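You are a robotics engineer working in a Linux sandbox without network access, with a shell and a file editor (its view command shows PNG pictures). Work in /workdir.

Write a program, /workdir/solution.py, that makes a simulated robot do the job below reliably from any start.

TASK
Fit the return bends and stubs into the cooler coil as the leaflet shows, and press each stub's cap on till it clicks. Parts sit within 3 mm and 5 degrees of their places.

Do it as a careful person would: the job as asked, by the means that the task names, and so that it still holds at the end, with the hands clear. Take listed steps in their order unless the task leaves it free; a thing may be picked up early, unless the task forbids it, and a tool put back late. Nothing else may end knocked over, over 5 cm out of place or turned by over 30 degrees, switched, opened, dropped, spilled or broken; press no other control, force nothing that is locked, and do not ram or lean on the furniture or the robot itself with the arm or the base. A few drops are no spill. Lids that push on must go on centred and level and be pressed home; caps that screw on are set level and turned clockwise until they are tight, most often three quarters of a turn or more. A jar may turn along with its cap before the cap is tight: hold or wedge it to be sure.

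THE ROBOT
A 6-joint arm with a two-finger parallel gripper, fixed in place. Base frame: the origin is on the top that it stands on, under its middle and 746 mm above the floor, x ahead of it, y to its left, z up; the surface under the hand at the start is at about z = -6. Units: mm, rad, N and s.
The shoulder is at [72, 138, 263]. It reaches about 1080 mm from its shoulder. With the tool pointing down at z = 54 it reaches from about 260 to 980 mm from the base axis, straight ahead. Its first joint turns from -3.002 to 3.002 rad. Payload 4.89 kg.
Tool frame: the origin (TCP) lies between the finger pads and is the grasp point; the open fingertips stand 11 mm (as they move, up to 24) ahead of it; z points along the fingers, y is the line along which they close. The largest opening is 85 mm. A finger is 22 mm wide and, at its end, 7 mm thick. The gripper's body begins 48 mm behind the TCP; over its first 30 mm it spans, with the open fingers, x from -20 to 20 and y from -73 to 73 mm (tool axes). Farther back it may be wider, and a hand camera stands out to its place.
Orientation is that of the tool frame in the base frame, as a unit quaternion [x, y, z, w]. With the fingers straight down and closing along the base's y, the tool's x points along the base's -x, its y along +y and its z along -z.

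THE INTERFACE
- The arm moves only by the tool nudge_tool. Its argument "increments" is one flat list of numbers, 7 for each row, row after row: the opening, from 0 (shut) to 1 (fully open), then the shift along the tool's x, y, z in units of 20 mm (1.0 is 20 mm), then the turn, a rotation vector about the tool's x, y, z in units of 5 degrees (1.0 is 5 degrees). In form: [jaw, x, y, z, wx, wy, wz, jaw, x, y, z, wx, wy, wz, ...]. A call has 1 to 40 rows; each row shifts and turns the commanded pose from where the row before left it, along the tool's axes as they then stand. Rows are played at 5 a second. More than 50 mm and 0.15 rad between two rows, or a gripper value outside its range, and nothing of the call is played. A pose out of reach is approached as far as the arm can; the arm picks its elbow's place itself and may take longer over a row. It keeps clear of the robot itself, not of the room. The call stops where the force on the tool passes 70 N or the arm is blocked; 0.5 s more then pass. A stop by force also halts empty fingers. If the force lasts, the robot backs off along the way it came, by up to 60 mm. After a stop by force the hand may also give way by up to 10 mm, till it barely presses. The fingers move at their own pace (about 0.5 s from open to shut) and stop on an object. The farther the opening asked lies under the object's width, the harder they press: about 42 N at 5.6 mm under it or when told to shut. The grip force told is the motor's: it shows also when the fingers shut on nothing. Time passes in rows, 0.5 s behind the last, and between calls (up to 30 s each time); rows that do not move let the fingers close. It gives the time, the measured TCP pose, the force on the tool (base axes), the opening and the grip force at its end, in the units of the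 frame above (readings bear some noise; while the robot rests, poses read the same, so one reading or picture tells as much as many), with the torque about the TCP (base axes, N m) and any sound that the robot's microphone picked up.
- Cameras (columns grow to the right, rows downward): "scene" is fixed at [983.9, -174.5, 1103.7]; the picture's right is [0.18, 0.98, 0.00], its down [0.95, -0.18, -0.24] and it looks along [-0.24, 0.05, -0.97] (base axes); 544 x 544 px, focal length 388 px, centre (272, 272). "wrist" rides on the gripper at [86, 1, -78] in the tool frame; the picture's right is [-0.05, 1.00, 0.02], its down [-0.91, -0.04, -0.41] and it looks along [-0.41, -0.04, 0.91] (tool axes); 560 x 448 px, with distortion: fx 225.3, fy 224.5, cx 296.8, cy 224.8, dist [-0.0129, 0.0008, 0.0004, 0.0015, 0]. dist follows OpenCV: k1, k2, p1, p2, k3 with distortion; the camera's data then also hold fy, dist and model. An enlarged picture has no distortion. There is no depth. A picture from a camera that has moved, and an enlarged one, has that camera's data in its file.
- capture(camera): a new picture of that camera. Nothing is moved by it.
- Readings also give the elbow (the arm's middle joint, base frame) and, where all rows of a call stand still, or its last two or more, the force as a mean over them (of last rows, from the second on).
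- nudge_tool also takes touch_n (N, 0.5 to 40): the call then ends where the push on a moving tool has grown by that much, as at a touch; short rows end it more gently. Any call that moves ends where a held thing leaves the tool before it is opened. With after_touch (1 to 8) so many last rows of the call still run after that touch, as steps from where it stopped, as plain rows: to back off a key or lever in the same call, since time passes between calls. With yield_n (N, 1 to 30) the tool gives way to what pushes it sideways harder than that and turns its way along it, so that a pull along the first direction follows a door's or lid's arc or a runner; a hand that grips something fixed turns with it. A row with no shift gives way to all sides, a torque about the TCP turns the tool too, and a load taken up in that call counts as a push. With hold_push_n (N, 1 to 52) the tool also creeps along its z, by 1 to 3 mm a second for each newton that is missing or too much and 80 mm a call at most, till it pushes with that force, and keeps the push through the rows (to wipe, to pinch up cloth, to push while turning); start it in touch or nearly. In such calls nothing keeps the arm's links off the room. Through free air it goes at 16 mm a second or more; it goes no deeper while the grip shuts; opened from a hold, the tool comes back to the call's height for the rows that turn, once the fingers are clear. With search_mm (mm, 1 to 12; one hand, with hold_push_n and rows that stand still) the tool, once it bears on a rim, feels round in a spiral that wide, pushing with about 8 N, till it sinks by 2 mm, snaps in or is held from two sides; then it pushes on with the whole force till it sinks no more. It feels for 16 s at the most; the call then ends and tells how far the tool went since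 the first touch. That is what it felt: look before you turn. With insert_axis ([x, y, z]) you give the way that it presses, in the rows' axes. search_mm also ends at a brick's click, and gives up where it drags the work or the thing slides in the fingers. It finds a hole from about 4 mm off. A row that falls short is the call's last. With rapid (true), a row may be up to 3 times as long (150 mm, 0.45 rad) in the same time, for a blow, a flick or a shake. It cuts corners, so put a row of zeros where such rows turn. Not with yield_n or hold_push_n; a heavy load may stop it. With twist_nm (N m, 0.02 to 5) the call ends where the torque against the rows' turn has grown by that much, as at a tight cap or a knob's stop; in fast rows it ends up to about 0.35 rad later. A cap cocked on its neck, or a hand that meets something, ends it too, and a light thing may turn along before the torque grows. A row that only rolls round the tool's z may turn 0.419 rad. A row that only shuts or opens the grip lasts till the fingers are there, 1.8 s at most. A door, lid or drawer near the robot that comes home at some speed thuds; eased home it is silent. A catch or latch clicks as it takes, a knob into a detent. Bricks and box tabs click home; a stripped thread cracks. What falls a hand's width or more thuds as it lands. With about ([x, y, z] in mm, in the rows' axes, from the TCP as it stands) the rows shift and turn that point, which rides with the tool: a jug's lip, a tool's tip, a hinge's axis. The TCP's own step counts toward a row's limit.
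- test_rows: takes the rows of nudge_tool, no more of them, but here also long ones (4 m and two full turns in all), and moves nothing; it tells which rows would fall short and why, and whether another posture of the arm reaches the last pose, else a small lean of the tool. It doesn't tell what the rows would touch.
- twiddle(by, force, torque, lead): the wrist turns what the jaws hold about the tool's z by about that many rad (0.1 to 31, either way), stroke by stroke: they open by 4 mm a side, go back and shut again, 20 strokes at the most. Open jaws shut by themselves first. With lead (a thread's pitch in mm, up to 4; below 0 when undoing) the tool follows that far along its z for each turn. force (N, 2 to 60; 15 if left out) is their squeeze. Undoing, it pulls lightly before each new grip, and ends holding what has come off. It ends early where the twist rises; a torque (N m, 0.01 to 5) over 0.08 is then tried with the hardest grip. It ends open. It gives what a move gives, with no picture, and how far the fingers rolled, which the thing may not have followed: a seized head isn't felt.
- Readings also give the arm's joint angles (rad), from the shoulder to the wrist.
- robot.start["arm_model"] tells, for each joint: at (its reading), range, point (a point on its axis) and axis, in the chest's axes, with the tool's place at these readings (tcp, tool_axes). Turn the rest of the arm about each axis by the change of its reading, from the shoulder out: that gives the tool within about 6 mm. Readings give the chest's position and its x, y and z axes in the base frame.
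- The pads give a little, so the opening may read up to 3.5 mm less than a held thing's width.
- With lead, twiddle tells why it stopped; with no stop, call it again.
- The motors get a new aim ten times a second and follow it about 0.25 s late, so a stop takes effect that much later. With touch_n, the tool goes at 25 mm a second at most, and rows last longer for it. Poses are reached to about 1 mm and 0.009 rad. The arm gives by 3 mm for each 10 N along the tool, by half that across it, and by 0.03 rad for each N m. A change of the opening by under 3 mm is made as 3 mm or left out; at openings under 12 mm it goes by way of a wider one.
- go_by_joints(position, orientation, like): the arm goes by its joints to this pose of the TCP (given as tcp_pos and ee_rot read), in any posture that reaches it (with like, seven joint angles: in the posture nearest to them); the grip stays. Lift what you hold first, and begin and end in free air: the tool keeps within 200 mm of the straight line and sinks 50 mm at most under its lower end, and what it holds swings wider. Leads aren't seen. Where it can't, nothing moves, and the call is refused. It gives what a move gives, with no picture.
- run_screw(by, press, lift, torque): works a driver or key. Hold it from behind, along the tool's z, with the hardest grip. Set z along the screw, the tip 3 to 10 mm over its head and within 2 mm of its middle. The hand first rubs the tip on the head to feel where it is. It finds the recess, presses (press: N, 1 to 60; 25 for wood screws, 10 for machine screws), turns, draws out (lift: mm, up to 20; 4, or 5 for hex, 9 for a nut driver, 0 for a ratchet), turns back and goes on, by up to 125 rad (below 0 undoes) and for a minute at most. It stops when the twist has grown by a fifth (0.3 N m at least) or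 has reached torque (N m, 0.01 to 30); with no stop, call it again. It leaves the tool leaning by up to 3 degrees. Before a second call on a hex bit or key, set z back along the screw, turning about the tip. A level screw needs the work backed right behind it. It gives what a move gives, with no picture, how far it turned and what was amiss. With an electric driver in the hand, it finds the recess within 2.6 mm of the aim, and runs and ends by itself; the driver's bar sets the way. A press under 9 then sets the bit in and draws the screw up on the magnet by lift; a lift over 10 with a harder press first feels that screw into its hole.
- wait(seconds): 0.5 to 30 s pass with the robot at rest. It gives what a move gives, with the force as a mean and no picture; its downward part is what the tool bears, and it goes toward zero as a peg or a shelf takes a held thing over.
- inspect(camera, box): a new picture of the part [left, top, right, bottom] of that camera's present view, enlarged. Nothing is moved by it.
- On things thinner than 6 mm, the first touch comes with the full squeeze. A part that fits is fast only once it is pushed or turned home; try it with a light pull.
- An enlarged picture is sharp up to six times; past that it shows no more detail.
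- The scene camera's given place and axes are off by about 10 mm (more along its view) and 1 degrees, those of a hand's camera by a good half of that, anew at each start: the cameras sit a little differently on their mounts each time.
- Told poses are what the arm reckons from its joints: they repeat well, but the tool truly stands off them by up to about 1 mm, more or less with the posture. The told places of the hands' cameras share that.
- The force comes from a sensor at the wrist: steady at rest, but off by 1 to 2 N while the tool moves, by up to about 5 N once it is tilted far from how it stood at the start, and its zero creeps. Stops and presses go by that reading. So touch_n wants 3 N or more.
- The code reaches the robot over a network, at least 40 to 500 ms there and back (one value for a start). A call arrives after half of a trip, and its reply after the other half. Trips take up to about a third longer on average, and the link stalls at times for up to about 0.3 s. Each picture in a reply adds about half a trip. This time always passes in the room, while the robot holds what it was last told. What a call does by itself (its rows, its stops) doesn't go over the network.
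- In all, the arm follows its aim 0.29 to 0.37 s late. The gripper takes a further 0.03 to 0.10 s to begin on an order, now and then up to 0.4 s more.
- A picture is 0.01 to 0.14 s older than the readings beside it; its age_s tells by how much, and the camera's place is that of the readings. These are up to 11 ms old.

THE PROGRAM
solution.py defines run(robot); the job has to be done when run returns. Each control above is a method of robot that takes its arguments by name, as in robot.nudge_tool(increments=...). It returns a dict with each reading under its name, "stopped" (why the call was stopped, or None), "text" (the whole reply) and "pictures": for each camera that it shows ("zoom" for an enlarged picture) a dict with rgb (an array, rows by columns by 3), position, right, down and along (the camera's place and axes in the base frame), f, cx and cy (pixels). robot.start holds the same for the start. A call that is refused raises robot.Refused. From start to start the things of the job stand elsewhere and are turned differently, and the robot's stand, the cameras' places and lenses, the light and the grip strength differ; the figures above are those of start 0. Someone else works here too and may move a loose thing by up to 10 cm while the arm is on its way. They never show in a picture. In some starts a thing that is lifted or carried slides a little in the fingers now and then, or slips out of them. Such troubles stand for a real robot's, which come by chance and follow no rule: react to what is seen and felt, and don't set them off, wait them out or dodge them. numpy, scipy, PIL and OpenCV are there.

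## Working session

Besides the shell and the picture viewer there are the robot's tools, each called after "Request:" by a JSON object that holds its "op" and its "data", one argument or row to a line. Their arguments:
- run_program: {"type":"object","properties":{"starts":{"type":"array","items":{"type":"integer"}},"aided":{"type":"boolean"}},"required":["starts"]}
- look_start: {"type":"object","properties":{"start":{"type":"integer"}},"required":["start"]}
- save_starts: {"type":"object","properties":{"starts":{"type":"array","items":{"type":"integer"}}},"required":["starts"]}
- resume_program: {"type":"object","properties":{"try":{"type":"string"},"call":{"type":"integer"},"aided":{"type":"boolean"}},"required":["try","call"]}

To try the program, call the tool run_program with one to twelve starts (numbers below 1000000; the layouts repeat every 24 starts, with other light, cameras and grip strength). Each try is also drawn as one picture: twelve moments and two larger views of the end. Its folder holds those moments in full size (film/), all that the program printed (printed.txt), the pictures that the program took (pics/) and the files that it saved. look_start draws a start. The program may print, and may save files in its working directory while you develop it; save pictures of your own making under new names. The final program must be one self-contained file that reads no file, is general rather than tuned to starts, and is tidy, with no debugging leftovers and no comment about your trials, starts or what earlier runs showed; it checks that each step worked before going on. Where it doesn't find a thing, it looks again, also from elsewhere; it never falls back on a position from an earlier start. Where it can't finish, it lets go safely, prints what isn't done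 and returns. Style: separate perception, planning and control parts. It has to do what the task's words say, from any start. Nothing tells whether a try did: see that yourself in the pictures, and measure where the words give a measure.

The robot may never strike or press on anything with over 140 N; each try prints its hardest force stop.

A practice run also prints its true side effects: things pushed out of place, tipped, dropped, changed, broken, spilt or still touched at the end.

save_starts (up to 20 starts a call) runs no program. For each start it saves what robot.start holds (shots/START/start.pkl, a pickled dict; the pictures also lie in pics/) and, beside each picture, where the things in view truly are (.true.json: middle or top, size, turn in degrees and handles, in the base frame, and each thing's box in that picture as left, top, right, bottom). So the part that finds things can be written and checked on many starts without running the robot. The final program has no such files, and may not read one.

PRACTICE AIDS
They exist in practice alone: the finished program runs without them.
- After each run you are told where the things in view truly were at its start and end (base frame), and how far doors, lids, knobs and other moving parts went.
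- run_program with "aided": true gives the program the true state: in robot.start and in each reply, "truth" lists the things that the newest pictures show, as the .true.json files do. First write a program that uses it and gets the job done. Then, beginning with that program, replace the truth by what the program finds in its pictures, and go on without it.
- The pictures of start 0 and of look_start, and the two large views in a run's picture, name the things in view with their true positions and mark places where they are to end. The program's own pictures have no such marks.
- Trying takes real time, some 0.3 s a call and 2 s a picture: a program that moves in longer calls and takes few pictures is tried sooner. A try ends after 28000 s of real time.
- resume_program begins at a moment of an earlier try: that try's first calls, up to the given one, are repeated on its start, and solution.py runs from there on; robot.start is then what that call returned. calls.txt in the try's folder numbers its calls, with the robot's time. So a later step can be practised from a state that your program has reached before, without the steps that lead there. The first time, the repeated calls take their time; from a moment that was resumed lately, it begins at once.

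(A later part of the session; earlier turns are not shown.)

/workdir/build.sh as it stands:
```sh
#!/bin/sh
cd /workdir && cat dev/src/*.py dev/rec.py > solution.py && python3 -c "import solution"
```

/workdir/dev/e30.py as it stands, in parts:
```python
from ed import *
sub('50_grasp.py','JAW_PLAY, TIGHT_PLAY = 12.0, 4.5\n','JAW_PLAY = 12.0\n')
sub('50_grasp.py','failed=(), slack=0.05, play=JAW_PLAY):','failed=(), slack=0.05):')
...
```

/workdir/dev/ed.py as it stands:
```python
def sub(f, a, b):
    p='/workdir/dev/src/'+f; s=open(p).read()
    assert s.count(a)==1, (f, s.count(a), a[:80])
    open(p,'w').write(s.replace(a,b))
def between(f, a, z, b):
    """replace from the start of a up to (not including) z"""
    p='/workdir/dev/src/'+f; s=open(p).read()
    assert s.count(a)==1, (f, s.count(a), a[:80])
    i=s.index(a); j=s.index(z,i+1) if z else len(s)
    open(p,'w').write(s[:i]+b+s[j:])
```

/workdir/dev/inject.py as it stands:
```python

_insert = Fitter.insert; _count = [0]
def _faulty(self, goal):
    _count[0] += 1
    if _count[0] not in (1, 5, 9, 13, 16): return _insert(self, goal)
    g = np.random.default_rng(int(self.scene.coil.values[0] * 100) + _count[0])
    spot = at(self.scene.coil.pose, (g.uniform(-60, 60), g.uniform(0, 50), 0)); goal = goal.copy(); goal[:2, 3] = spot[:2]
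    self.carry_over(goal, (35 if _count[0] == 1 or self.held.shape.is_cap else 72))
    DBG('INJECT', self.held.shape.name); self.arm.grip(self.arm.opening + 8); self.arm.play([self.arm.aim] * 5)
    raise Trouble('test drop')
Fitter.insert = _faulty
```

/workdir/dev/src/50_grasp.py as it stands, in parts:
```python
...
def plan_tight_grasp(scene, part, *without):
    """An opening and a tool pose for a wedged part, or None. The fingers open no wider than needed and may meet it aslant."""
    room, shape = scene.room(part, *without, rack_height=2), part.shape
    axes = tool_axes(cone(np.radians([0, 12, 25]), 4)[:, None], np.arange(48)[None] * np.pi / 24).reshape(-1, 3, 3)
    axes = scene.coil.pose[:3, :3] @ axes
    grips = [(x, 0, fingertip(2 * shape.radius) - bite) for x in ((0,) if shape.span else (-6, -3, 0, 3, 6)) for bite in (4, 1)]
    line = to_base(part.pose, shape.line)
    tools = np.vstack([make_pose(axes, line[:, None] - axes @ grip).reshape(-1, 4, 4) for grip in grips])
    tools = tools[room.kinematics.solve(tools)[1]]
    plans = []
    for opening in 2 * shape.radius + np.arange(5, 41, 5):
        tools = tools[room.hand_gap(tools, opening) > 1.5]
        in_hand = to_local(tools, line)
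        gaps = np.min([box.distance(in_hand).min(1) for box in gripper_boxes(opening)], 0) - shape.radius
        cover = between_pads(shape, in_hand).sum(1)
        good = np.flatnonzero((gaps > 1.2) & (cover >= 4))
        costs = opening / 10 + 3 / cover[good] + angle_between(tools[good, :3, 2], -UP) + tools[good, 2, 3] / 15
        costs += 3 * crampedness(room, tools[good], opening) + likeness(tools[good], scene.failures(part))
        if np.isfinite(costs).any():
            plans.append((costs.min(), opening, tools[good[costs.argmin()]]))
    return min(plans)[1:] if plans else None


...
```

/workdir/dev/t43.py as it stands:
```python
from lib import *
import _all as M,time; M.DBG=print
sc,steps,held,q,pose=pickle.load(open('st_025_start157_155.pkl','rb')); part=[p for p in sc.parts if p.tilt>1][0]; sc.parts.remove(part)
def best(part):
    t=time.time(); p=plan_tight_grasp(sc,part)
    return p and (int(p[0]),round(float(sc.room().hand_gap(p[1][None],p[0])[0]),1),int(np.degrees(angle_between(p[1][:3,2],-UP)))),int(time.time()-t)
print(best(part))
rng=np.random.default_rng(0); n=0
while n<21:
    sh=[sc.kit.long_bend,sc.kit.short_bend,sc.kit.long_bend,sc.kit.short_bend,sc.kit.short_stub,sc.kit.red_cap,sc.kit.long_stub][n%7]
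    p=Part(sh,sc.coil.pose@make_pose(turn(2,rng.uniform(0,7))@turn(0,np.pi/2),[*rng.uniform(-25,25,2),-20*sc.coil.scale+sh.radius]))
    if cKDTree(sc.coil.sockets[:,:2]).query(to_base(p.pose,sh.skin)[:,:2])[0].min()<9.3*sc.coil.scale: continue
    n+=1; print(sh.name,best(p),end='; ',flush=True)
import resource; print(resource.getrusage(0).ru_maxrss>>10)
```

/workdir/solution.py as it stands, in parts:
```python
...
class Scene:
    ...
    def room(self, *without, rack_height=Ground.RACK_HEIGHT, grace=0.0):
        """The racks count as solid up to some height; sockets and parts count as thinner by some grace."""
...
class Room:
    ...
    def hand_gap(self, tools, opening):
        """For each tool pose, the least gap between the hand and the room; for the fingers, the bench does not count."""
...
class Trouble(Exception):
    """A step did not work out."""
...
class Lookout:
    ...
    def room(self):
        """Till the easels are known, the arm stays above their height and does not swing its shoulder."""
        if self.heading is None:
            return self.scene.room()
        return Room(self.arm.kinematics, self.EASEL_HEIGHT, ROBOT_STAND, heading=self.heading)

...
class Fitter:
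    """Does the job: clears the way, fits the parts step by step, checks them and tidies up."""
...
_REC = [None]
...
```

```bash
cd /workdir/dev && cat > e31.py <<'E'
from ed import *
sub('50_grasp.py','''        tools = tools[room.hand_gap(tools, opening) > 1.5]
''','''        tools = np.vstack([some[room.hand_gap(some, opening) > 1.5] for some in np.array_split(tools, len(tools) // 4000 + 1)])
''')
E
python e31.py; OMP_NUM_THREADS=1 python t43.py | tail -c 60
sed -i 's/(1, 5, 9, 13, 16)/(1, 5, 8, 14)/' inject.py; cat >> inject.py <<'E'
_attempt = Fitter.attempt
def _limited(self, *a):
    if _REC[0].n > 1500: raise Trouble('test limit')
    return _attempt(self, *a)
Fitter.attempt = _limited
E
cd ..; ./build.sh; cat dev/inject.py >> solution.py; rm -rf runs/027*/log.pkl runs/027*/pics runs/024*/pics
```

```text
ed cap ((30, 4.1, 11), 1); long stub ((25, 5.0, 0), 8); 203
```

Request:
{"op": "run_program", "data": {
  "starts": [148,129,158,122],
  "aided": true
}}

```text
start 148: the program ran to its end; ended at 1439 s after 972 calls; force stops 0; side effects: none; picture: runs/028_start148/film.png
truly, at the start (base frame, mm): long return bend middle [437.0, -140.0, 24.0], turned 59.0 degrees; short return bend middle [881.0, -402.0, 27.0], turned 92.0 degrees; short return bend middle [896.0, -510.0, 24.0], turned -79.0 degrees; short return bend middle [686.0, -366.0, 24.0], turned -90.0 degrees; long return bend middle [368.0, 10.0, 24.0], turned 39.0 degrees; short return bend middle [957.0, -232.0, 24.0], turned 144.0 degrees; short return bend middle [849.0, -128.0, 24.0], turned -104.0 degrees; short return bend middle [795.0, -378.0, 29.0], turned 27.0 degrees; long return bend middle [423.0, 307.0, 24.0], turned 86.0 degrees; short copper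 stub middle [353.0, 181.0, 27.0], turned -82.0 degrees; long copper stub middle [447.0, 173.0, 46.0], turned 139.0 degrees; red stub cap middle [509.0, -196.0, 6.0], turned -43.0 degrees; blue stub cap middle [373.0, -179.0, 6.0], turned 144.0 degrees; bend rack middle [490.0, 130.0, 6.0], turned 135.0 degrees
truly, at the end (base frame, mm): long return bend middle [660.0, -122.0, 104.0], turned 175.0 degrees; short return bend middle [615.0, -67.0, 104.0], turned 40.0 degrees; short return bend middle [606.0, -167.0, 104.0], turned -50.0 degrees; short return bend middle [584.0, -30.0, 104.0], turned 40.0 degrees; long return bend middle [667.0, -54.0, 104.0], turned -95.0 degrees; short return bend middle [544.0, -94.0, 104.0], turned 130.0 degrees; short return bend middle [706.0, -177.0, 104.0], turned 40.0 degrees; short return bend middle [716.0, -75.0, 104.0], turned -50.0 degrees; long return bend middle [655.0, -189.0, 104.0], turned -95.0 degrees; short copper stub middle [762.0, -131.0, 106.0], turned -113.0 degrees; long copper stub middle [639.0, 16.0, 121.0], turned -144.0 degrees; red stub cap middle [762.0, -131.0, 131.0], turned -103.0 degrees; blue stub cap middle [639.0, 16.0, 160.0], turned -96.0 degrees

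start 129: the program ran to its end; ended at 2202 s after 1325 calls; force stops 0; side effects: none; picture: runs/028_start129/film.png
truly, at the start (base frame, mm): long return bend middle [693.0, -467.0, 30.0], turned -176.0 degrees; short return bend middle [390.0, -216.0, 27.0], turned -2.0 degrees; short return bend middle [295.0, -272.0, 27.0], turned 172.0 degrees; short return bend middle [327.0, -200.0, 27.0], turned -88.0 degrees; long return bend middle [823.0, -166.0, 27.0], turned -6.0 degrees; short return bend middle [326.0, -517.0, 32.0], turned 179.0 degrees; short return bend middle [401.0, -526.0, 27.0], turned -130.0 degrees; short return bend middle [64.0, -409.0, 27.0], turned 96.0 degrees; long return bend middle [732.0, -242.0, 27.0], turned 39.0 degrees; short copper stub middle [795.0, -279.0, 29.0], turned -133.0 degrees; long copper stub middle [877.0, -415.0, 49.0], turned 84.0 degrees; red stub cap middle [617.0, -228.0, 7.0], turned -11.0 degrees; blue stub cap middle [592.0, -167.0, 7.0], turned -12.0 degrees; coil leaflet middle [481.0, -36.0, 130.0], turned -2.0 degrees
truly, at the end (base frame, mm): long return bend middle [537.0, -435.0, 109.0], turned 136.0 degrees; short return bend middle [610.0, -384.0, 109.0], turned -89.0 degrees; short return bend middle [560.0, -385.0, 109.0], turned -88.0 degrees; short return bend middle [488.0, -461.0, 109.0], turned 1.0 degrees; long return bend middle [486.0, -387.0, 109.0], turned 46.0 degrees; short return bend middle [412.0, -388.0, 109.0], turned 91.0 degrees; short return bend middle [583.0, -310.0, 109.0], turned -179.0 degrees; short return bend middle [484.0, -313.0, 109.0], turned -179.0 degrees; long return bend middle [435.0, -339.0, 109.0], turned -44.0 degrees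; short copper stub middle [413.0, -463.0, 111.0], turned -164.0 degrees; long copper stub middle [612.0, -458.0, 126.0], turned 105.0 degrees; red stub cap middle [413.0, -463.0, 137.0], turned 15.0 degrees; blue stub cap middle [612.0, -458.0, 167.0], turned -121.0 degrees

start 158: the program ran to its end; ended at 3039 s after 1524 calls; force stops 1, the hardest at 70 N; side effects: none; picture: runs/028_start158/film.png
truly, at the start (base frame, mm): long return bend middle [1050.0, 18.0, 21.0], turned -131.0 degrees; short return bend middle [633.0, -500.0, 23.0], turned -159.0 degrees; short return bend middle [499.0, -319.0, 21.0], turned -131.0 degrees; short return bend middle [422.0, -642.0, 21.0], turned -99.0 degrees; long return bend middle [615.0, -191.0, 21.0], turned 170.0 degrees; short return bend middle [593.0, -421.0, 21.0], turned -26.0 degrees; short return bend middle [515.0, -688.0, 21.0], turned 44.0 degrees; short return bend middle [336.0, -484.0, 21.0], turned -99.0 degrees; long return bend middle [825.0, -78.0, 21.0], turned -163.0 degrees; short copper stub middle [880.0, -147.0, 28.0], turned 27.0 degrees; long copper stub middle [1007.0, -112.0, 42.0], turned 68.0 degrees; red stub cap middle [775.0, -145.0, 2.0], turned 139.0 degrees; blue stub cap middle [797.0, -14.0, 2.0], turned -91.0 degrees; die set leaflet middle [257.0, 255.0, 133.0], turned -143.0 degrees
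truly, at the end (base frame, mm): long return bend middle [707.0, -302.0, 81.0], turned -1.0 degrees; short return bend middle [789.0, -261.0, 98.0], turned 132.0 degrees; short return bend middle [725.0, -224.0, 98.0], turned 42.0 degrees; short return bend middle [422.0, -642.0, 21.0], turned -99.0 degrees; long return bend middle [690.0, -304.0, 73.0], turned -179.0 degrees; short return bend middle [649.0, -386.0, 98.0], turned -49.0 degrees; short return bend middle [515.0, -688.0, 21.0], turned 44.0 degrees; short return bend middle [754.0, -292.0, 98.0], turned -48.0 degrees; long return bend middle [768.0, -342.0, 98.0], turned 177.0 degrees; short copper stub middle [880.0, -147.0, 28.0], turned 27.0 degrees; long copper stub middle [1007.0, -112.0, 42.0], turned 68.0 degrees; red stub cap middle [775.0, -145.0, 2.0], turned 139.0 degrees; blue stub cap middle [797.0, -14.0, 2.0], turned -91.0 degrees

start 122: the program ran to its end; ended at 1638 s after 1071 calls; force stops 0; side effects: none; picture: runs/028_start122/film.png
truly, at the start (base frame, mm): long return bend middle [888.0, -59.0, 22.0], turned 127.0 degrees; short return bend middle [356.0, -285.0, 19.0], turned -162.0 degrees; short return bend middle [546.0, -455.0, 24.0], turned -124.0 degrees; short return bend middle [326.0, -583.0, 19.0], turned -130.0 degrees; long return bend middle [564.0, -91.0, 19.0], turned 86.0 degrees; short return bend middle [461.0, -447.0, 24.0], turned -142.0 degrees; short return bend middle [583.0, -176.0, 19.0], turned -150.0 degrees; short return bend middle [245.0, -411.0, 19.0], turned -11.0 degrees; long return bend middle [1086.0, -51.0, 19.0], turned 36.0 degrees; short copper stub middle [747.0, -65.0, 22.0], turned 137.0 degrees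; long copper stub middle [969.0, -108.0, 42.0], turned 119.0 degrees; red stub cap middle [1009.0, -20.0, 0.0], turned -154.0 degrees; blue stub cap middle [696.0, -87.0, 0.0], turned 11.0 degrees; coil leaflet middle [403.0, -1.0, 116.0], turned 42.0 degrees; bend rack middle [489.0, -469.0, 0.0], turned 55.0 degrees
truly, at the end (base frame, mm): long return bend middle [738.0, -301.0, 102.0], turned 176.0 degrees; short return bend middle [716.0, -353.0, 102.0], turned -139.0 degrees; short return bend middle [611.0, -345.0, 102.0], turned -49.0 degrees; short return bend middle [695.0, -175.0, 102.0], turned -140.0 degrees; long return bend middle [668.0, -297.0, 102.0], turned 86.0 degrees; short return bend middle [762.0, -215.0, 102.0], turned -50.0 degrees; short return bend middle [724.0, -248.0, 102.0], turned 130.0 degrees; short return bend middle [619.0, -240.0, 102.0], turned 40.0 degrees; long return bend middle [597.0, -291.0, 102.0], turned 176.0 degrees; short copper stub middle [660.0, -402.0, 104.0], turned 135.0 degrees; long copper stub middle [811.0, -272.0, 119.0], turned 104.0 degrees; red stub cap middle [660.0, -402.0, 130.0], turned 132.0 degrees; blue stub cap middle [811.0, -272.0, 160.0], turned 57.0 degrees
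```

```bash
cd /workdir; ls; cat build.sh; cat pq.sh; ./pq.sh 028_start158 1,40p; wc -l dev/src/*
```

```text
build.sh
dev
mont.py
pics
pq.sh
pr.sh
runs
shots
solution.py
start0
v
#!/bin/sh
cd /workdir && cat dev/src/*.py dev/rec.py > solution.py && python3 -c "import solution"
#!/bin/bash
grep -E "INJECT|pluck|pinch|clearing|Looking again|set down|left the|blocked|drag|Given|fitted|Error" /workdir/runs/$1/dbg.txt | grep -v "test drop" | sed 's/Looking again: the //; s/ *#[0-9]* \[.*\] stopped in row [0-9]*: the held thing//; s/\.[0-9]*//g; s/array//g; s/  */ /g; s/; the commanded.*//' | cut -c1-70 | sed -n "$2" | tr '\n' '|'; echo
#173 INJECT long bend|#198 clearing []|#203 pluck 35 23 [1, 2, 1]| left the tool [722, -321, 104]|long bend did not come out|blue cap is not where it was|blue cap is not where it was|#277 clearing []|#286 pluck 35 21 [1, -1, 2]| left the tool [655, -321, 113]|long bend did not come out|#310 clearing []|#315 pluck 40 19 [2, 0, 0]|long bend did not come out|blue cap is out of reach|#362 clearing []|#371 pluck 35 22 [0, 2, -0]|long bend did not come out|#404 pluck 35 22 [1, 1, -0]| left the tool [721, -325, 112]|long bend did not come out|#428 clearing []|#432 pluck 35 18 [2, 0, 1]|long bend did not come out|#456 clearing []|#465 pluck 35 21 [1, -1, 2]| left the tool [655, -322, 112]|long bend did not come out|#503 set down [823, 75, 22]|#609 clearing []|#614 pluck 40 26 [0, 0, 0]| left the tool [727, -316, 105]|long bend did not come out|#646 pluck 30 18 [0, -0, 0]|long bend did not come out|#670 clearing []|#679 pluck 40 24 [1, 1, 2]| left the tool [723, -323, 107]|long bend did not come out|long bend is not where it was|
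   312 dev/src/00_head.py
   358 dev/src/20_view.py
   426 dev/src/30_parts.py
   398 dev/src/40_arm.py
   418 dev/src/50_grasp.py
   131 dev/src/60_ctl.py
   665 dev/src/70_job.py
  2708 total
```

```bash
cd /workdir; grep -n "DBG" dev/src/*.py | cut -c1-220; cat dev/rec.py
```

```text
dev/src/40_arm.py:247:                if risk or margin != 22: DBG("way", find.__name__, margin)
dev/src/50_grasp.py:266:    DBG("plan", part.shape.name, part.middle.astype(int), *[p and "%.1f/%d" % (p.cost, np.degrees(angle_between(p.pick[:3, 2], -UP))) for p in (direct, staged)])
dev/src/70_job.py:89:                DBG("easel", support, easel.values[[0, 1, 3]])
dev/src/70_job.py:108:            if distance == 1 or misfit > 0.6: DBG("calibrated", coil.values, error, misfit)
dev/src/70_job.py:152:                DBG("no view", middle, trouble)
dev/src/70_job.py:163:        DBG("survey", DBG_parts(scene))
dev/src/70_job.py:171:        DBG("rescan", place.astype(int), DBG_parts(self.scene))
dev/src/70_job.py:195:        if fitted.match < 0.8 or fitted.offset_from(part) > 3 or fitted.tilt > 0.3: DBG("examined", part.shape.name, fitted.middle, fitted.match, "tilt", np.degrees(fitted.tilt), "moved", fitted.off
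dev/src/70_job.py:252:            DBG("shift easel", index, easel.values, shift and (shift[0].values.round(2), shift[1].grips))
dev/src/70_job.py:310:            DBG("confirm: unseen")
dev/src/70_job.py:313:        if seen.offset_from(part) > 2 or seen.match < 0.7: DBG("confirm", seen.match, count, (inverse(self.arm.pose) @ seen.pose - inverse(self.arm.pose) @ part.pose)[:3, 3])
dev/src/70_job.py:337:        if not firm: DBG("pinch", width, arm.pose[:3, 3] - tool[:3, 3])
dev/src/70_job.py:383:        DBG("set down", self.scene.parts[-1].middle)
dev/src/70_job.py:413:                DBG("feel", arm.pose[2, 3] - place[2, 3])
dev/src/70_job.py:416:                DBG(" felt", arm.pose[:3, 3] - place[:3, 3])
dev/src/70_job.py:444:        DBG("pressed", arm.pose[:3, 3] - tool[:3, 3], arm.force, arm.heard)
dev/src/70_job.py:462:        DBG("pluck", int(plan[0]), int(arm.opening), arm.pose[:3, 3] - tool[:3, 3])
dev/src/70_job.py:479:        DBG("drag", shift, arm.force, arm.pose[:3, 3] - tool[:3, 3])
dev/src/70_job.py:528:        DBG("clearing", [(other.shape.name, other.middle.astype(int)) for other in others])
dev/src/70_job.py:624:                DBG("recheck", seat.shape.name, scene.shown_share(views, part))
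dev/src/70_job.py:634:                    DBG("boxed in", part.shape.name)


import pickle as _pickle, time as _time, traceback as _tb, sys as _sys, resource as _res
class _Rec:
    def __init__(s, robot):
        s._r = robot; s.start = robot.start; s.Refused = robot.Refused; s.f = open('log.pkl', 'wb'); s.n = -1; s.put(('start', {}, robot.start))
    def put(s, e):
        _pickle.dump(e, s.f); s.f.flush(); s.n += 1
    def __getattr__(s, name):
        f = getattr(s._r, name)
        def call(**kw):
            o = f(**kw); s.put((name, kw, o))
            hs = [l for l in o['text'].splitlines() if l.startswith('heard')]
            if hs or (o['stopped'] and 'as much as was asked' not in o['stopped'] and 'it sank' not in o['stopped']) or 'out of reach' in o['text']:
                print('   #%d' % s.n, hs, (o['stopped'] or 'OUT OF REACH' * ('out of reach' in o['text'])).split(';')[0], o.get('tcp_pos'))
            return o
        return call
_run = run
_REC = [None]
def DBG(*a):
    print('#%d' % _REC[0].n, *[np.round(x, 2).tolist() if isinstance(x, (np.ndarray, float, np.floating)) else x for x in a])
def run(robot):
    r = _REC[0] = _Rec(robot); t = _time.process_time(); out = _sys.stdout
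    with open('dbg.txt', 'w') as f:
        import builtins; p = builtins.print; globals()['print'] = lambda *a: p(*a, file=f, flush=True)
        try: _run(r)
        except Exception: print(_tb.format_exc()); p('CRASH')
        finally:
            print('cpu', round(_time.process_time() - t), 'calls', r.n, 'MB', _res.getrusage(_res.RUSAGE_SELF).ru_maxrss >> 10)
def DBG_parts(scene):
    n = [sum(p.shape is s for p in (*scene.parts, *scene.seated)) for s in scene.kit.shapes]
    return str(n) + ' '.join('%s%s m%.2f t%d' % (p.shape.name, p.middle.astype(int), p.match, np.degrees(p.tilt)) for p in scene.parts if p.match < 0.7 or p.tilt > 0.3)
```

```bash
cd /workdir; cat dev/src/70_job.py
```

```text
class Lookout:
    """Takes the cameras where they are needed and keeps the scene up to date."""

    USUAL_RIM = 89.0
    EASEL_HEIGHT = 310.0
    EASEL_PLACES = (((0, 260, 0), (190, 110), 0.36), ((30, 875, np.pi), (230, 150), 0.66))
    CALIBRATION = ((260, 0.0, 0.0, 1.6), (170, 0.35, 1.6, 0.8), (260, 0.6, 0.0, 0.0),
                   (170, 0.0, 0.0, -0.8), (260, 0.6, -1.6, -1.2), (200, 0.45, 3.1, -1.8))

    def __init__(self, arm):
        self.arm = arm
        self.scene = None
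        self.heading = arm.joints[0]
        self.sightings = []

    def room(self):
        """Till the easels are known, the arm stays above their height and does not swing its shoulder."""
        if self.heading is None:
            return self.scene.room()
        return Room(self.arm.kinematics, self.EASEL_HEIGHT, ROBOT_STAND, heading=self.heading)

    def withdraw(self):
        """Draws the hand up and in, without a swing of the first joint."""
        arm, room = self.arm, self.room()
        postures = raised_joints(arm.joints[0], np.array([-0.15, 0.1, 0.35, -0.4]))
        arm.travel(room, arm.kinematics.forward(postures[np.minimum(room.arm_gap(postures), 20).argmax()]))

    def view(self, target, radius, distance, fault=None, spin=None):
        """A view of a ball from a side that has not been used for it; fault(eye) tells what speaks against an eye."""
        arm, room = self.arm, self.room()
        if self.heading is None:
            ranges, sights = distance * 1.35 ** np.arange(4), cone(np.radians([0, 14, 27, 38, 50]), 12)
        else:
            ranges, sights = distance * 1.2 ** np.arange(7), cone(np.radians([0, 14, 26, 36, 44, 51, 57]), 20)
        eyes = (target - ranges[ranges < 1000, None, None] * sights).reshape(-1, 3)
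        sights = unit(target - eyes)
        costs = 2.5 * np.log(norm(eyes - target) / distance) + [fault(eye) if fault else 0 for eye in eyes]
        used = [sight for place, sight in self.sightings if norm(place - target) < 15]
        for age, sight in enumerate(reversed(used[-4:] if spin is None else [])):
            costs += 4 * 0.5 ** age * ramp(angle_between(sights, sight), 0.85, 0)
        poses = plan_viewpoint(room, arm.camera_on_tool[:3, 3], arm.joints, arm.jaw, target, radius, eyes, costs, spin)
        for pose in itertools.islice(poses, 8):
            with contextlib.suppress(Trouble):
                arm.travel(room, pose)
                arm.play([arm.aim])
                view = arm.look(target, radius)
                self.sightings.append((target, unit(target - view.eye)))
                return view
        raise Trouble("the camera can't be brought to look at a place")

    def scene_views(self):
        for x, y in ((122, 122), (0, 0), (244, 0), (0, 244), (244, 244)):
            yield self.arm.enlarge("scene", [x, y, x + 300, y + 300])

    def spot_coil(self):
        """Finds the coil roughly: with the scene camera, else with the hand camera from several places."""
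        self.withdraw()
        places = (turn(2, a) @ [620, 0, self.USUAL_RIM] for a in (0, -0.6, 0.6, -1.2, 1.2))
        best = 0.4, None
        for view in itertools.chain(self.scene_views(), (self.view(place, 300, 560) for place in places)):
            best = max(best, find_coil(view, self.USUAL_RIM), key=lambda found: found[0])
            if best[0] > 0.65:
                break
        if best[1] is None:
            raise Trouble("the coil is not to be seen")
        self.scene = Scene(self.arm.kinematics, best[1])

    def spot_easels(self):
        """Finds the easels that stand behind the coil, from high up, with a first calibration of the camera."""
        scene = self.scene
        with contextlib.suppress(Trouble):
            self.calibrate(2.0)
        for (x, y, yaw), reach, swing in self.EASEL_PLACES:
            width = scene.easels[0].width if scene.easels else Leaflet.USUAL_WIDTH
            guess = Leaflet(*scene.on_bench(x, y), scene.coil.values[3] + yaw, width)
            easel = self.locate_easel(guess, reach, swing, bool(scene.easels))
            if easel:
                scene.easels.append(easel)
            elif not scene.easels:
                raise Trouble("the leaflet is not to be seen")
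        self.heading = None

    def locate_easel(self, guess, reach, swing, sized=True):
        line_maps = []
        for count in range(1, 6):
            line_maps.append(LineMap(self.view(at(guess.pose, (0, 100, 110)), 260 + reach[0] / 2, 560)))
            if count >= 3:
                support, easel = find_easel(line_maps, guess, reach, swing, sized)
                DBG("easel", support, easel.values[[0, 1, 3]])
                if support > (0.42 if count < 5 else 0.34):
                    return easel
        return None

    def calibrate(self, distance=1.0):
        """Measures the coil and the hand camera's mount together, from views with the hand turned all ways."""
        scene, mount = self.scene, self.arm.mounts["wrist"]
        for _ in range(3):
            views = [self.view(scene.coil.pose[:3, 3], 200, 420, self.hiding(scene.coil.sockets))]
            quality, coil = find_coil(views[0], scene.coil.values[2])
            if quality < 0.4:
                continue
            middle = coil.pose[:3, 3]
            outward = np.arctan2(*(middle - self.arm.kinematics.shoulder)[1::-1])
            for length, lean, side, spin in self.CALIBRATION:
                sight = turn(2, outward + side) @ [np.sin(lean), 0, -np.cos(lean)]
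                views.append(self.view(middle, 135, length * distance, lambda eye: 3 * angle_between(middle - eye, sight), spin))
            coil, error, misfit = fit_coil_and_mount(views, coil)
            if distance == 1 or misfit > 0.6: DBG("calibrated", coil.values, error, misfit)
            if misfit < 0.6 * distance:
                mount.set(error)
                mount.cast = colour_cast(views[0], coil)
                scene.coil, scene.kit = coil, Kit(coil.scale)
                return
        raise Trouble("the coil's sockets can't be measured")

    def hiding(self, points):
        """How much speaks against an eye for seeing some points: things in between, or too steep a look."""
        boxes = self.scene.clutter().boxes
        points = points[np.min([box.distance(points) for box in boxes], 0) > 0]

        def fault(eye):
            if not len(points):
                return 0.0
            hidden = np.min([box.entry(eye, points) for box in boxes], 0) < 1
            return 6 * hidden.mean() + 1.5 * abs(angle_between(eye - points.mean(0), UP) - 0.45)

        return fault

    def read_leaflet(self):
        """Reads the plan till two views agree; gives its links and whether the long stub goes in at IN."""
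        scene, readings = self.scene, {}
        for _ in range(6):
            easel = scene.easels[0]
            target, facing = easel.on_sheet(np.array([[0.1, 0.17, 0]]))[0], easel.sheet[:3, 2]
            view = self.view(target, 190, 380, lambda eye: 3 * angle_between(eye - target, facing))
            found = find_leaflet(view, easel.pose[:3, 3] * [1, 1, 0] + scene.coil.bench * UP, 330)
            if found:
                scene.easels[0], links = found
                readings.setdefault(links, []).append(view)
                if len(readings[links]) == 2:
                    return links, long_stub_at_inlet(readings[links], scene.easels[0])
        raise Trouble("the leaflet can't be read")

    def area_views(self, middle, count):
        span = np.linspace(-120, 120, 7)
        fault = self.hiding(middle + level_grid(span, span, 15).reshape(-1, 3) @ self.scene.coil.pose[:3, :3].T)
        views = []
        for _ in range(count):
            try:
                views.append(self.view(middle + 25 * UP, 200, 390, fault))
            except Trouble as trouble:
                DBG("no view", middle, trouble)
                break
        return views

    def survey(self):
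        """Looks over the whole bench for loose parts."""
        scene = self.scene
        middles = [scene.on_bench(x, y) for x, y in ((-390, -65), (-390, 185), (-130, 185), (-130, -65),
                                                     (130, -65), (130, 185), (390, 185), (390, -65))]
        views = [view for middle in middles for view in self.area_views(middle, 2)]
        scene.update_parts(views, scene.on_bench(0, 0), np.inf)
        DBG("survey", DBG_parts(scene))

    def rescan(self, place):
        """Looks again at the bench round a place."""
        middle = np.array([*place[:2], self.scene.coil.bench])
        views = self.area_views(middle, 3)
        if views:
            self.scene.update_parts(views, middle, 220)
        DBG("rescan", place.astype(int), DBG_parts(self.scene))

    def examine(self, part, fit):
        """Measures a part's pose from close by with fit(views, part, clutter); also gives wide views from the same places."""
        clutter = self.scene.clutter_round(part)
        full = 2 * len(part.shape.line) + 32
        fitted = part

        def fault(eye):
            points, normals = outline(fitted, eye)
            beside = points + 1.5 * normals
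            clear = ~clutter.confuses(eye, beside) & (np.min([box.entry(eye, beside) for box in clutter.boxes], 0) > 1)
            sight = unit(eye - fitted.middle)
            shows_no_end = part.shape.is_cap and abs(sight @ fitted.pose[:3, 2]) < 0.4
            return 4 * (1 - clear.sum() / full) + 1.5 * abs(angle_between(sight, UP) - 0.6) + shows_no_end

        close, wide = [], []
        for _ in range(3):
            close.append(self.view(part.middle, 62, 220, fault))
            wide.append(self.arm.look(part.middle, 170))
            if len(close) >= 2:
                fitted = fit(close, part, clutter)
                if (fitted.match > 0.8 and fitted.tilt < 0.3) or fitted.match < 0.35:
                    break
        if fitted.match < 0.8 or fitted.offset_from(part) > 3 or fitted.tilt > 0.3: DBG("examined", part.shape.name, fitted.middle, fitted.match, "tilt", np.degrees(fitted.tilt), "moved", fitted.offset_from(part))
        return fitted, wide


class Fitter:
    """Does the job: clears the way, fits the parts step by step, checks them and tidies up."""

    LOOSE_MATCH, SEAT_MATCH = 0.62, 0.52
    SQUEEZE = 3.0
    SURVEY_COST = 7

    def __init__(self, robot):
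        self.arm = Arm(robot)
        self.lookout = Lookout(self.arm)
        self.steps = []
        self.held = None
        self.sight_error = np.eye(4)
        self.homes = []
        self.postures = np.zeros((0, 6))
        self.setbacks = []

    @property
    def scene(self):
        return self.lookout.scene

    def prepare(self):
        lookout = self.lookout
        lookout.spot_coil()
        lookout.spot_easels()
        corners = np.array([self.scene.on_bench(x, y) for x in (-480, 0, 480) for y in (-120, 150)])
        headings = self.arm.kinematics.aim(corners, np.tile(-UP, (len(corners), 1)), 0.0)[0][:, 0]
        headings = [*headings[norm(corners - self.arm.kinematics.shoulder * [1, 1, 0]) > 280], self.arm.joints[0]]
        self.keep_room(raised_joints(np.linspace(min(headings), max(headings), 24)))
        lookout.calibrate()
        self.steps = plan_seats(self.scene.coil, self.scene.kit, *lookout.read_leaflet())
        lookout.survey()
        self.scene.disturbed = True
        grips = np.array([seat.top + 8 * UP for seats in self.steps for seat in seats])
        self.keep_room(self.arm.kinematics.aim(grips, np.tile(-UP, (len(grips), 1)), 0.0)[0])

    # ------------------------------------------------------------ easels

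    def keep_room(self, postures):
        """Makes room for postures that are needed all through the job."""
        self.make_room(postures)
        self.postures = np.vstack([self.postures, postures])

    def make_room(self, postures):
        """Moves aside the easels that the arm would touch in these postures; tells whether any was moved."""
        scene, count = self.scene, len(self.homes)
        for index in np.repeat(range(len(scene.easels)), 2)[::-1]:
            easel = scene.easels[index]
            if easel_gap(scene.kinematics, easel, postures) > 15:
                continue
            views = [v for x in (-300, 300) for v in self.lookout.area_views(at(easel.pose, (x, 130, 0)), 2)]
            scene.update_ground(views + self.lookout.area_views(at(easel.pose, (0, 300, 0)), 2))
            shift = plan_easel_shift(scene, easel, np.vstack([self.postures, postures]), self.arm.joints[0])
            DBG("shift easel", index, easel.values, shift and (shift[0].values.round(2), shift[1].grips))
            if shift:
                self.homes.append((index, easel))
                self.move_easel(index, *shift)
        return len(self.homes) > count

    def carry_easel(self, easel, goal, tool):
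        arm = self.arm
        arm.jaw = EASEL_OPENING
        arm.travel(self.scene.room(), backed(tool, APPROACH + 15))
        try:
            if not arm.line(tool, 5.0, touch_n=5):
                raise Trouble("the hand met the easel too early")
            for opening in (30.0, 15.0, 0.0):
                arm.grip(opening)
            arm.shift(EASEL_LIFT * UP, 4.0)
            arm.play([change @ arm.aim for change in easel_way(easel, goal, int(goal.offset_from(easel) / 12) + 2)])
            arm.shift(-EASEL_LIFT * UP, 3.0, touch_n=15)
        finally:
            arm.grip(EASEL_OPENING)
            arm.back_off(APPROACH + 15)

    def push_easel(self, easel, goal, tool):
        arm, shift = self.arm, goal.middle - easel.middle
        arm.jaw = 0.0
        arm.travel(self.scene.room(), tool)
        arm.shift(shift + 0.7 * EASEL_RUN_UP * unit(shift), 4.0, touch_n=15)
        arm.shift(-EASEL_RUN_UP * unit(shift))

    def move_easel(self, index, goal, hold):
        scene = self.scene
        (self.carry_easel if hold.grips else self.push_easel)(scene.easels[index], goal, hold.tool)
        scene.easels[index] = goal
        with contextlib.suppress(Trouble):
            scene.easels[index] = (self.lookout.locate_easel(goal, (50, 50), 0.2)
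                                   or self.lookout.locate_easel(goal, (250, 200), 0.8) or goal)

    def put_easels_back(self):
        scene = self.scene
        while self.homes:
            index, home = self.homes.pop()
            for _ in range(3):
                easel = scene.easels[index]
                if norm(easel.middle - home.middle) < 20 and easel.offset_from(home) < 45:
                    break
                hold = next(filter(None, (plan(scene, easel, home) for plan in hold_planners(self.arm.joints[0]))), None)
                if not hold:
                    raise Trouble("an easel can't be put back")
                self.move_easel(index, home, hold)

    # ------------------------------------------------------------ one part

    def confirm(self, part, fit):
        """The part's pose by fit(view, clutter) in one more picture from where the hand is, if that shows it."""
< truncated lines 306-351 >
... the fingers, and sees whether it has turned or slid."""
        arm, shape = self.arm, self.held.shape
        if not arm.holds() and arm.opening > 7:
            arm.grip(arm.opening - self.SQUEEZE - 1)
        if not arm.holds():
            raise Trouble(f"the {shape.name} slipped out of the fingers")
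        shares = (0.25, 0.5, 0.75, 1) if shape.span and abs(self.held.pose[1, 1]) < np.cos(0.04) else ()
        guesses = [Part(shape, arm.pose @ squared_up(shape, self.held.pose, share) @ self.sight_error) for share in (0, *shares)]
        seen = self.confirm(guesses[0], lambda view, clutter: fit_held_part(view, guesses, clutter, arm.pose))
        self.held = Part(shape, inverse(arm.pose) @ seen.pose @ inverse(self.sight_error))

    def carry_over(self, goal, height):
        """Brings the held part to a height over a goal; gives the tool pose that puts it at the goal."""
        arm, scene = self.arm, self.scene
        arm.travel(scene.room(), shifted(goal @ inverse(self.held.pose), height * UP), self.held.balls(),
                   functools.partial(fall_risk, scene))
        arm.play([arm.aim])
        self.check_hold()
        return goal @ inverse(self.held.pose)

    def release(self):
        arm, opening = self.arm, 2 * self.held.shape.radius + JAW_PLAY
        arm.grip(opening)
        self.held = None
        arm.back_off(APPROACH)

    def let_down(self, depth, step):
        """Lowers the held part till it touches, and lets it go there."""
        arm = self.arm
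        arm.shift(-depth * UP, step, touch_n=3)
        self.scene.parts.append(Part(self.held.shape, arm.pose @ self.held.pose))
        self.scene.note_foot(self.scene.parts[-1])
        DBG("set down", self.scene.parts[-1].middle)
        self.release()

    def set_down(self):
        """Stands the held part on a bare place of the bench, else lays it there."""
        arm, scene, shape = self.arm, self.scene, self.held.shape
        for roll in (0, 0.1, -0.1, np.pi / 2, np.pi / 2 + 0.15, np.pi / 2 - 0.15, np.pi):
            goal = plan_placing(scene.room(), self.held, *plan_rest_poses(scene, Part(shape, arm.pose @ self.held.pose), roll))
            if goal is not None:
                break
        else:
            raise Trouble(f"there is no place to set the {shape.name} down")
        above = shifted(self.carry_over(goal, LIFT), 6 * UP)
        arm.line(above, 8.0)
        arm.settle(above, 0.8)
        self.let_down(10, 0.8)

    def insert(self, goal):
        """Lowers the held part into its seat, feeling round for the mouth where it bears on the rim."""
        arm = self.arm
        depth = Coil.SEAT_DEPTH * self.scene.coil.scale
        self.carry_over(goal, LIFT + 6)
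        arm.heard.clear()
        for force in (10, 14, 22):
            place = goal @ inverse(self.held.pose)
            above = shifted(place, (depth + 7) * UP)
            arm.line(above, 6.0)
            arm.settle(above, 0.5)
            arm.shift(-(depth + 13) * UP, 1.5, touch_n=4)
            if arm.holds() and arm.pose[2, 3] - place[2, 3] > 3:
                DBG("feel", arm.pose[2, 3] - place[2, 3])
                arm.grip(0.0)
                arm.feel_down(force)
                DBG(" felt", arm.pose[:3, 3] - place[:3, 3])
            if not arm.holds() or arm.pose[2, 3] - place[2, 3] < 0.45 * depth:
                return self.release()
            arm.shift((depth + 6) * UP, 6.0, rest=1)
            self.check_hold()
        raise Trouble(f"the {self.held.shape.name} does not go in")

    def touch(self, tool):
        """Lowers the shut fingertips till they touch about at a pose; gives the upward force felt just before."""
        arm = self.arm
        arm.jaw = 0.0
        arm.travel(self.scene.room(), shifted(tool, 20 * UP))
        arm.settle(shifted(tool, 20 * UP), 0.6)
        resting = arm.force[2]
        arm.shift(-30 * UP, 2.0, touch_n=5)
        return resting

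    def press(self, part, force):
        """Presses on a part's top with the shut fingertips, till it clicks or the force is reached; gives the top's height."""
        arm = self.arm
        tool = plan_touch(self.scene.room(part, *self.scene.under(part)), part.top, 0.25)
        if tool is None:
            raise Trouble(f"the {part.shape.name} can't be pressed")
        resting = self.touch(tool)
        for _ in range(14):
            if arm.clicked() or arm.force[2] - resting > force:
                break
            arm.shift(-2 * UP, 1.0)
        DBG("pressed", arm.pose[:3, 3] - tool[:3, 3], arm.force, arm.heard)
        height = part.top[2] + arm.pose[2, 3] - tool[2, 3]
        arm.line(shifted(tool, 30 * UP), 6.0)
        return height

    def pluck(self, part):
        """Draws a wedged part out with a hard grip and sets it down in the open."""
        arm, scene = self.arm, self.scene
        plan = plan_tight_grasp(scene, part)
        if plan is None:
            raise Trouble(f"the {part.shape.name} is out of reach")
        arm.jaw, tool = plan
        scene.failed_picks.append(tool)
        arm.travel(scene.room(), backed(tool, APPROACH))
        arm.line(backed(tool, 22), 8.0)
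        arm.settle(backed(tool, 22), 0.5)
        arm.shift(22 * tool[:3, 2], 3.0, touch_n=8)
        arm.grip(0.0)
        DBG("pluck", int(plan[0]), int(arm.opening), arm.pose[:3, 3] - tool[:3, 3])
        in_hand = swung_square(part.shape, inverse(arm.pose) @ part.pose)
        if not arm.shift((LIFT + 8) * UP, 2.0, touch_n=30) or not arm.holds():
            raise Trouble(f"the {part.shape.name} did not come out")
        scene.parts.remove(part)
        self.held = Part(part.shape, in_hand)
        self.set_down()

    def drag(self, part):
        """Slides a part into the open with the fingertips on its top; plucks it out where that can't be done."""
        arm = self.arm
        plan = None if self.scene.on_coil(part) else plan_drag(self.scene, part)
        if plan is None:
            return self.pluck(part)
        tool, shift = plan
        self.touch(tool)
        arm.shift(shift, 6.0, hold_push_n=5)
        DBG("drag", shift, arm.force, arm.pose[:3, 3] - tool[:3, 3])
        arm.shift(30 * UP, 5.0)
        self.scene.note_foot(Part(part.shape, shifted(part.pose, shift / 2)))
        self.lookout.rescan(part.middle + 0.7 * shift)

    def click_cap(self, seat):
        """Presses a cap that sits on its stub till it clicks. If it won't, the stub is upside down and has to come out."""
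        scene, cap = self.scene, self.scene.seated[seat]
        scene.count_as_loose(cap)
        for force in (48, 58):
            if not self.arm.clicked():
                self.press(cap, force)
        if self.arm.clicked():
            scene.parts.remove(cap)
            scene.seated[seat] = cap
            return
        print(f"The {seat.shape.name} does not click: turning its stub over.")
        stubs = scene.under(cap)
        try:
            self.move_part(cap, [])
        finally:
            for stub in stubs:
                scene.count_as_loose(stub)
                scene.note_foot(stub.flipped())

    def check_seat(self, seat):
        """Looks at a part that was put in its seat, presses it home where needed, and notes how it sits."""
        scene = self.scene
        for _ in range(2):
            scene.seated[seat] = seat
            part = scene.seated[seat] = self.lookout.examine(seat, functools.partial(fit_part, tilt=0.03))[0]
            offset = part.offset_from(seat)
            if part.match < self.SEAT_MATCH or offset > 10:
                break
            if offset < (4.5 if seat.shape.is_cap else 2.5):
                return
            if abs(self.press(part, 45) - seat.top[2]) < 2 and offset < 6:
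                scene.seated[seat] = Part(seat.shape, seat.pose)
                return
        scene.count_as_loose(part)
        raise Trouble(f"the {seat.shape.name} does not sit right")

    def free_part(self, part):
        """Clears the way to a part that can't be taken: moves an easel or other parts aside, else drags it out."""
        scene = self.scene
        plan = plan_transfer(scene.room(part, *scene.easels), part, part.pose[None])
        if plan and self.make_room(scene.kinematics.solve(np.array([plan.pick, backed(plan.pick, APPROACH)]))[0]):
            return
        others = plan_clearing(scene, part)
        DBG("clearing", [(other.shape.name, other.middle.astype(int)) for other in others])
        while others:
            other = next((other for other in others if can_lift(scene, other)), None)
            if other is None:
                break
            others.remove(other)
            self.move_part(other, [])
            if not others:
                return self.move_part(part, []) if scene.coil_gap(part) < 70 else None
        self.drag(part)

    def move_part(self, known, seats):
        """Takes a loose part to one of some seats, or a stage of the way there."""
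        scene, lookout = self.scene, self.lookout
        scene.count_as_loose(known)
        part, wide = lookout.examine(known, fit_cap if known.shape.is_cap and not scene.under(known) else fit_part)
        scene.parts.remove(known)
        if part.match < (self.SEAT_MATCH if scene.under(part) else self.LOOSE_MATCH):
            raise Trouble(f"the {part.shape.name} is not where it was")
        part = scene.oriented(part)
        scene.parts.append(part)
        scene.update_ground(wide)
        missed = scene.missed_parts(wide)
        if missed:
            return lookout.rescan(missed[0].middle)
        if len(scene.failures(part)) > (1 if part.shape.is_stub and np.sin(part.tilt) > 0.8 else 3):
            scene.failed_picks.clear()
            return self.drag(part)
        free = [seat for seat in seats if not any(seat.overlaps(other, 15) for other in scene.parts if other is not part)]
        goals = np.reshape([equal_poses(part.shape, seat.pose) for seat in free or seats], (-1, 4, 4))
        plan, direct = plan_move(scene, part, goals)
        if plan is None:
            return self.free_part(part) if seats or scene.among_sockets(part) else self.drag(part)
        firm = self.pick(part, plan.pick)
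        goal = plan_placing(scene.room(), self.held, goals) if direct and firm else None
        if goal is None:
            return self.set_down()
        self.insert(goal)
        seat = min(seats, key=Part(part.shape, goal).offset_from)
        self.check_seat(seat)
        if seat.shape.is_cap:
            self.click_cap(seat)

    # ------------------------------------------------------------ the whole job

    def next_part(self, seats):
        """The loose part to take next: one on or by the coil, else a sure one that has given no trouble, the farthest first."""
        scene = self.scene

        def rank(part):
            troubles = sum(norm(place - part.middle) < 25 for place in self.setbacks)
            urgency = 6 * scene.on_coil(part) + 0.8 * ramp(scene.coil_gap(part), 80, 30) + norm(part.middle[:2]) / 2000
            return troubles + 4 * max(0.7 - part.match, 0) - urgency

        wanted = [part for part in scene.parts if scene.among_sockets(part) or any(part.shape is seat.shape for seat in seats)]
        return min(wanted, key=rank, default=None)

    def free_hand(self):
        """Sets down what the fingers hold, else lowers it where it is; opens them and backs away."""
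        arm = self.arm
        if self.held and arm.holds():
            with contextlib.suppress(Trouble):
                return self.set_down()
        if self.held and arm.holds():
            return self.let_down(arm.pose[2, 3] - self.scene.coil.bench, 2.0)
        if self.held:
            self.scene.note_foot(Part(self.held.shape, arm.pose @ self.held.pose))
        self.held = None
        arm.grip(min(max(arm.jaw, arm.opening + JAW_PLAY if arm.jaw == 0 else 0), FULL_OPENING))
        if arm.pose[2, 3] < 200:
            arm.back_off(APPROACH)

    def open_seats(self, step):
        """The empty seats of a step; a cap's only once its stub is in."""
        seated = self.scene.seated
        return [seat for seat in self.steps[step] if seat not in seated
                and (not seat.shape.is_cap or any(map(seat.overlaps, seated)))]

    def attempt(self, part, seats):
        """Tries once to move a part; after trouble, frees the hand and looks at how things lie now."""
        try:
            self.move_part(part, [seat for seat in seats if seat.shape is part.shape])
        except Trouble as trouble:
            print(f"Looking again: {trouble}.")
            place = self.arm.pose[:3, 3] if self.held else part.middle
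            self.setbacks.append(part.middle)
            self.free_hand()
            self.lookout.rescan(place)

    def recheck(self):
        """Looks over the fitted parts once more; those that have left their seats count as loose again."""
        scene = self.scene
        top = scene.coil.pose[:3, 3] + 25 * UP
        views = [self.lookout.view(top, 170, 330, self.lookout.hiding(scene.coil.sockets)) for _ in range(3)]
        for seat, part in list(scene.seated.items()):
            if scene.shown_share(views, part) < 0.5:
                DBG("recheck", seat.shape.name, scene.shown_share(views, part))
                with contextlib.suppress(Trouble):
                    self.check_seat(seat)

    def fit_parts(self):
        """Works on the first step that has empty seats, for as long as it has attempts left."""
        self.prepare()
        for step, seats in enumerate(self.steps):
            for part in [part for part in self.scene.parts if any(part.shape is seat.shape for seat in seats)]:
                if would_be_boxed_in(self.scene, part, sum(self.steps[:step], [])):
                    DBG("boxed in", part.shape.name)
                    self.attempt(part, [])
        attempts, checked = [4 * len(seats) + 22 for seats in self.steps], False
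        while True:
            step = next((step for step, left in enumerate(attempts) if left > 0 and self.open_seats(step)), None)
            if step is None:
                if checked:
                    return
                self.recheck()
            elif part := self.next_part(self.open_seats(step)):
                attempts[step] -= 1
                self.attempt(part, self.open_seats(step))
            else:
                attempts[step] -= self.SURVEY_COST
                self.lookout.survey()
            checked = step is None

    def run(self):
        for stage in (self.fit_parts, self.free_hand, self.put_easels_back, self.lookout.withdraw):
            try:
                stage()
            except Trouble as trouble:
                print(f"Given up: {trouble}.")
        left = [seat.shape.name for seats in self.steps for seat in seats if seat not in self.scene.seated]
        if left or not self.steps:
            print("Not fitted:", ", ".join(left) or "all parts")
        else:
            print("All parts are fitted.")


def run(robot):
    Fitter(robot).run()
```

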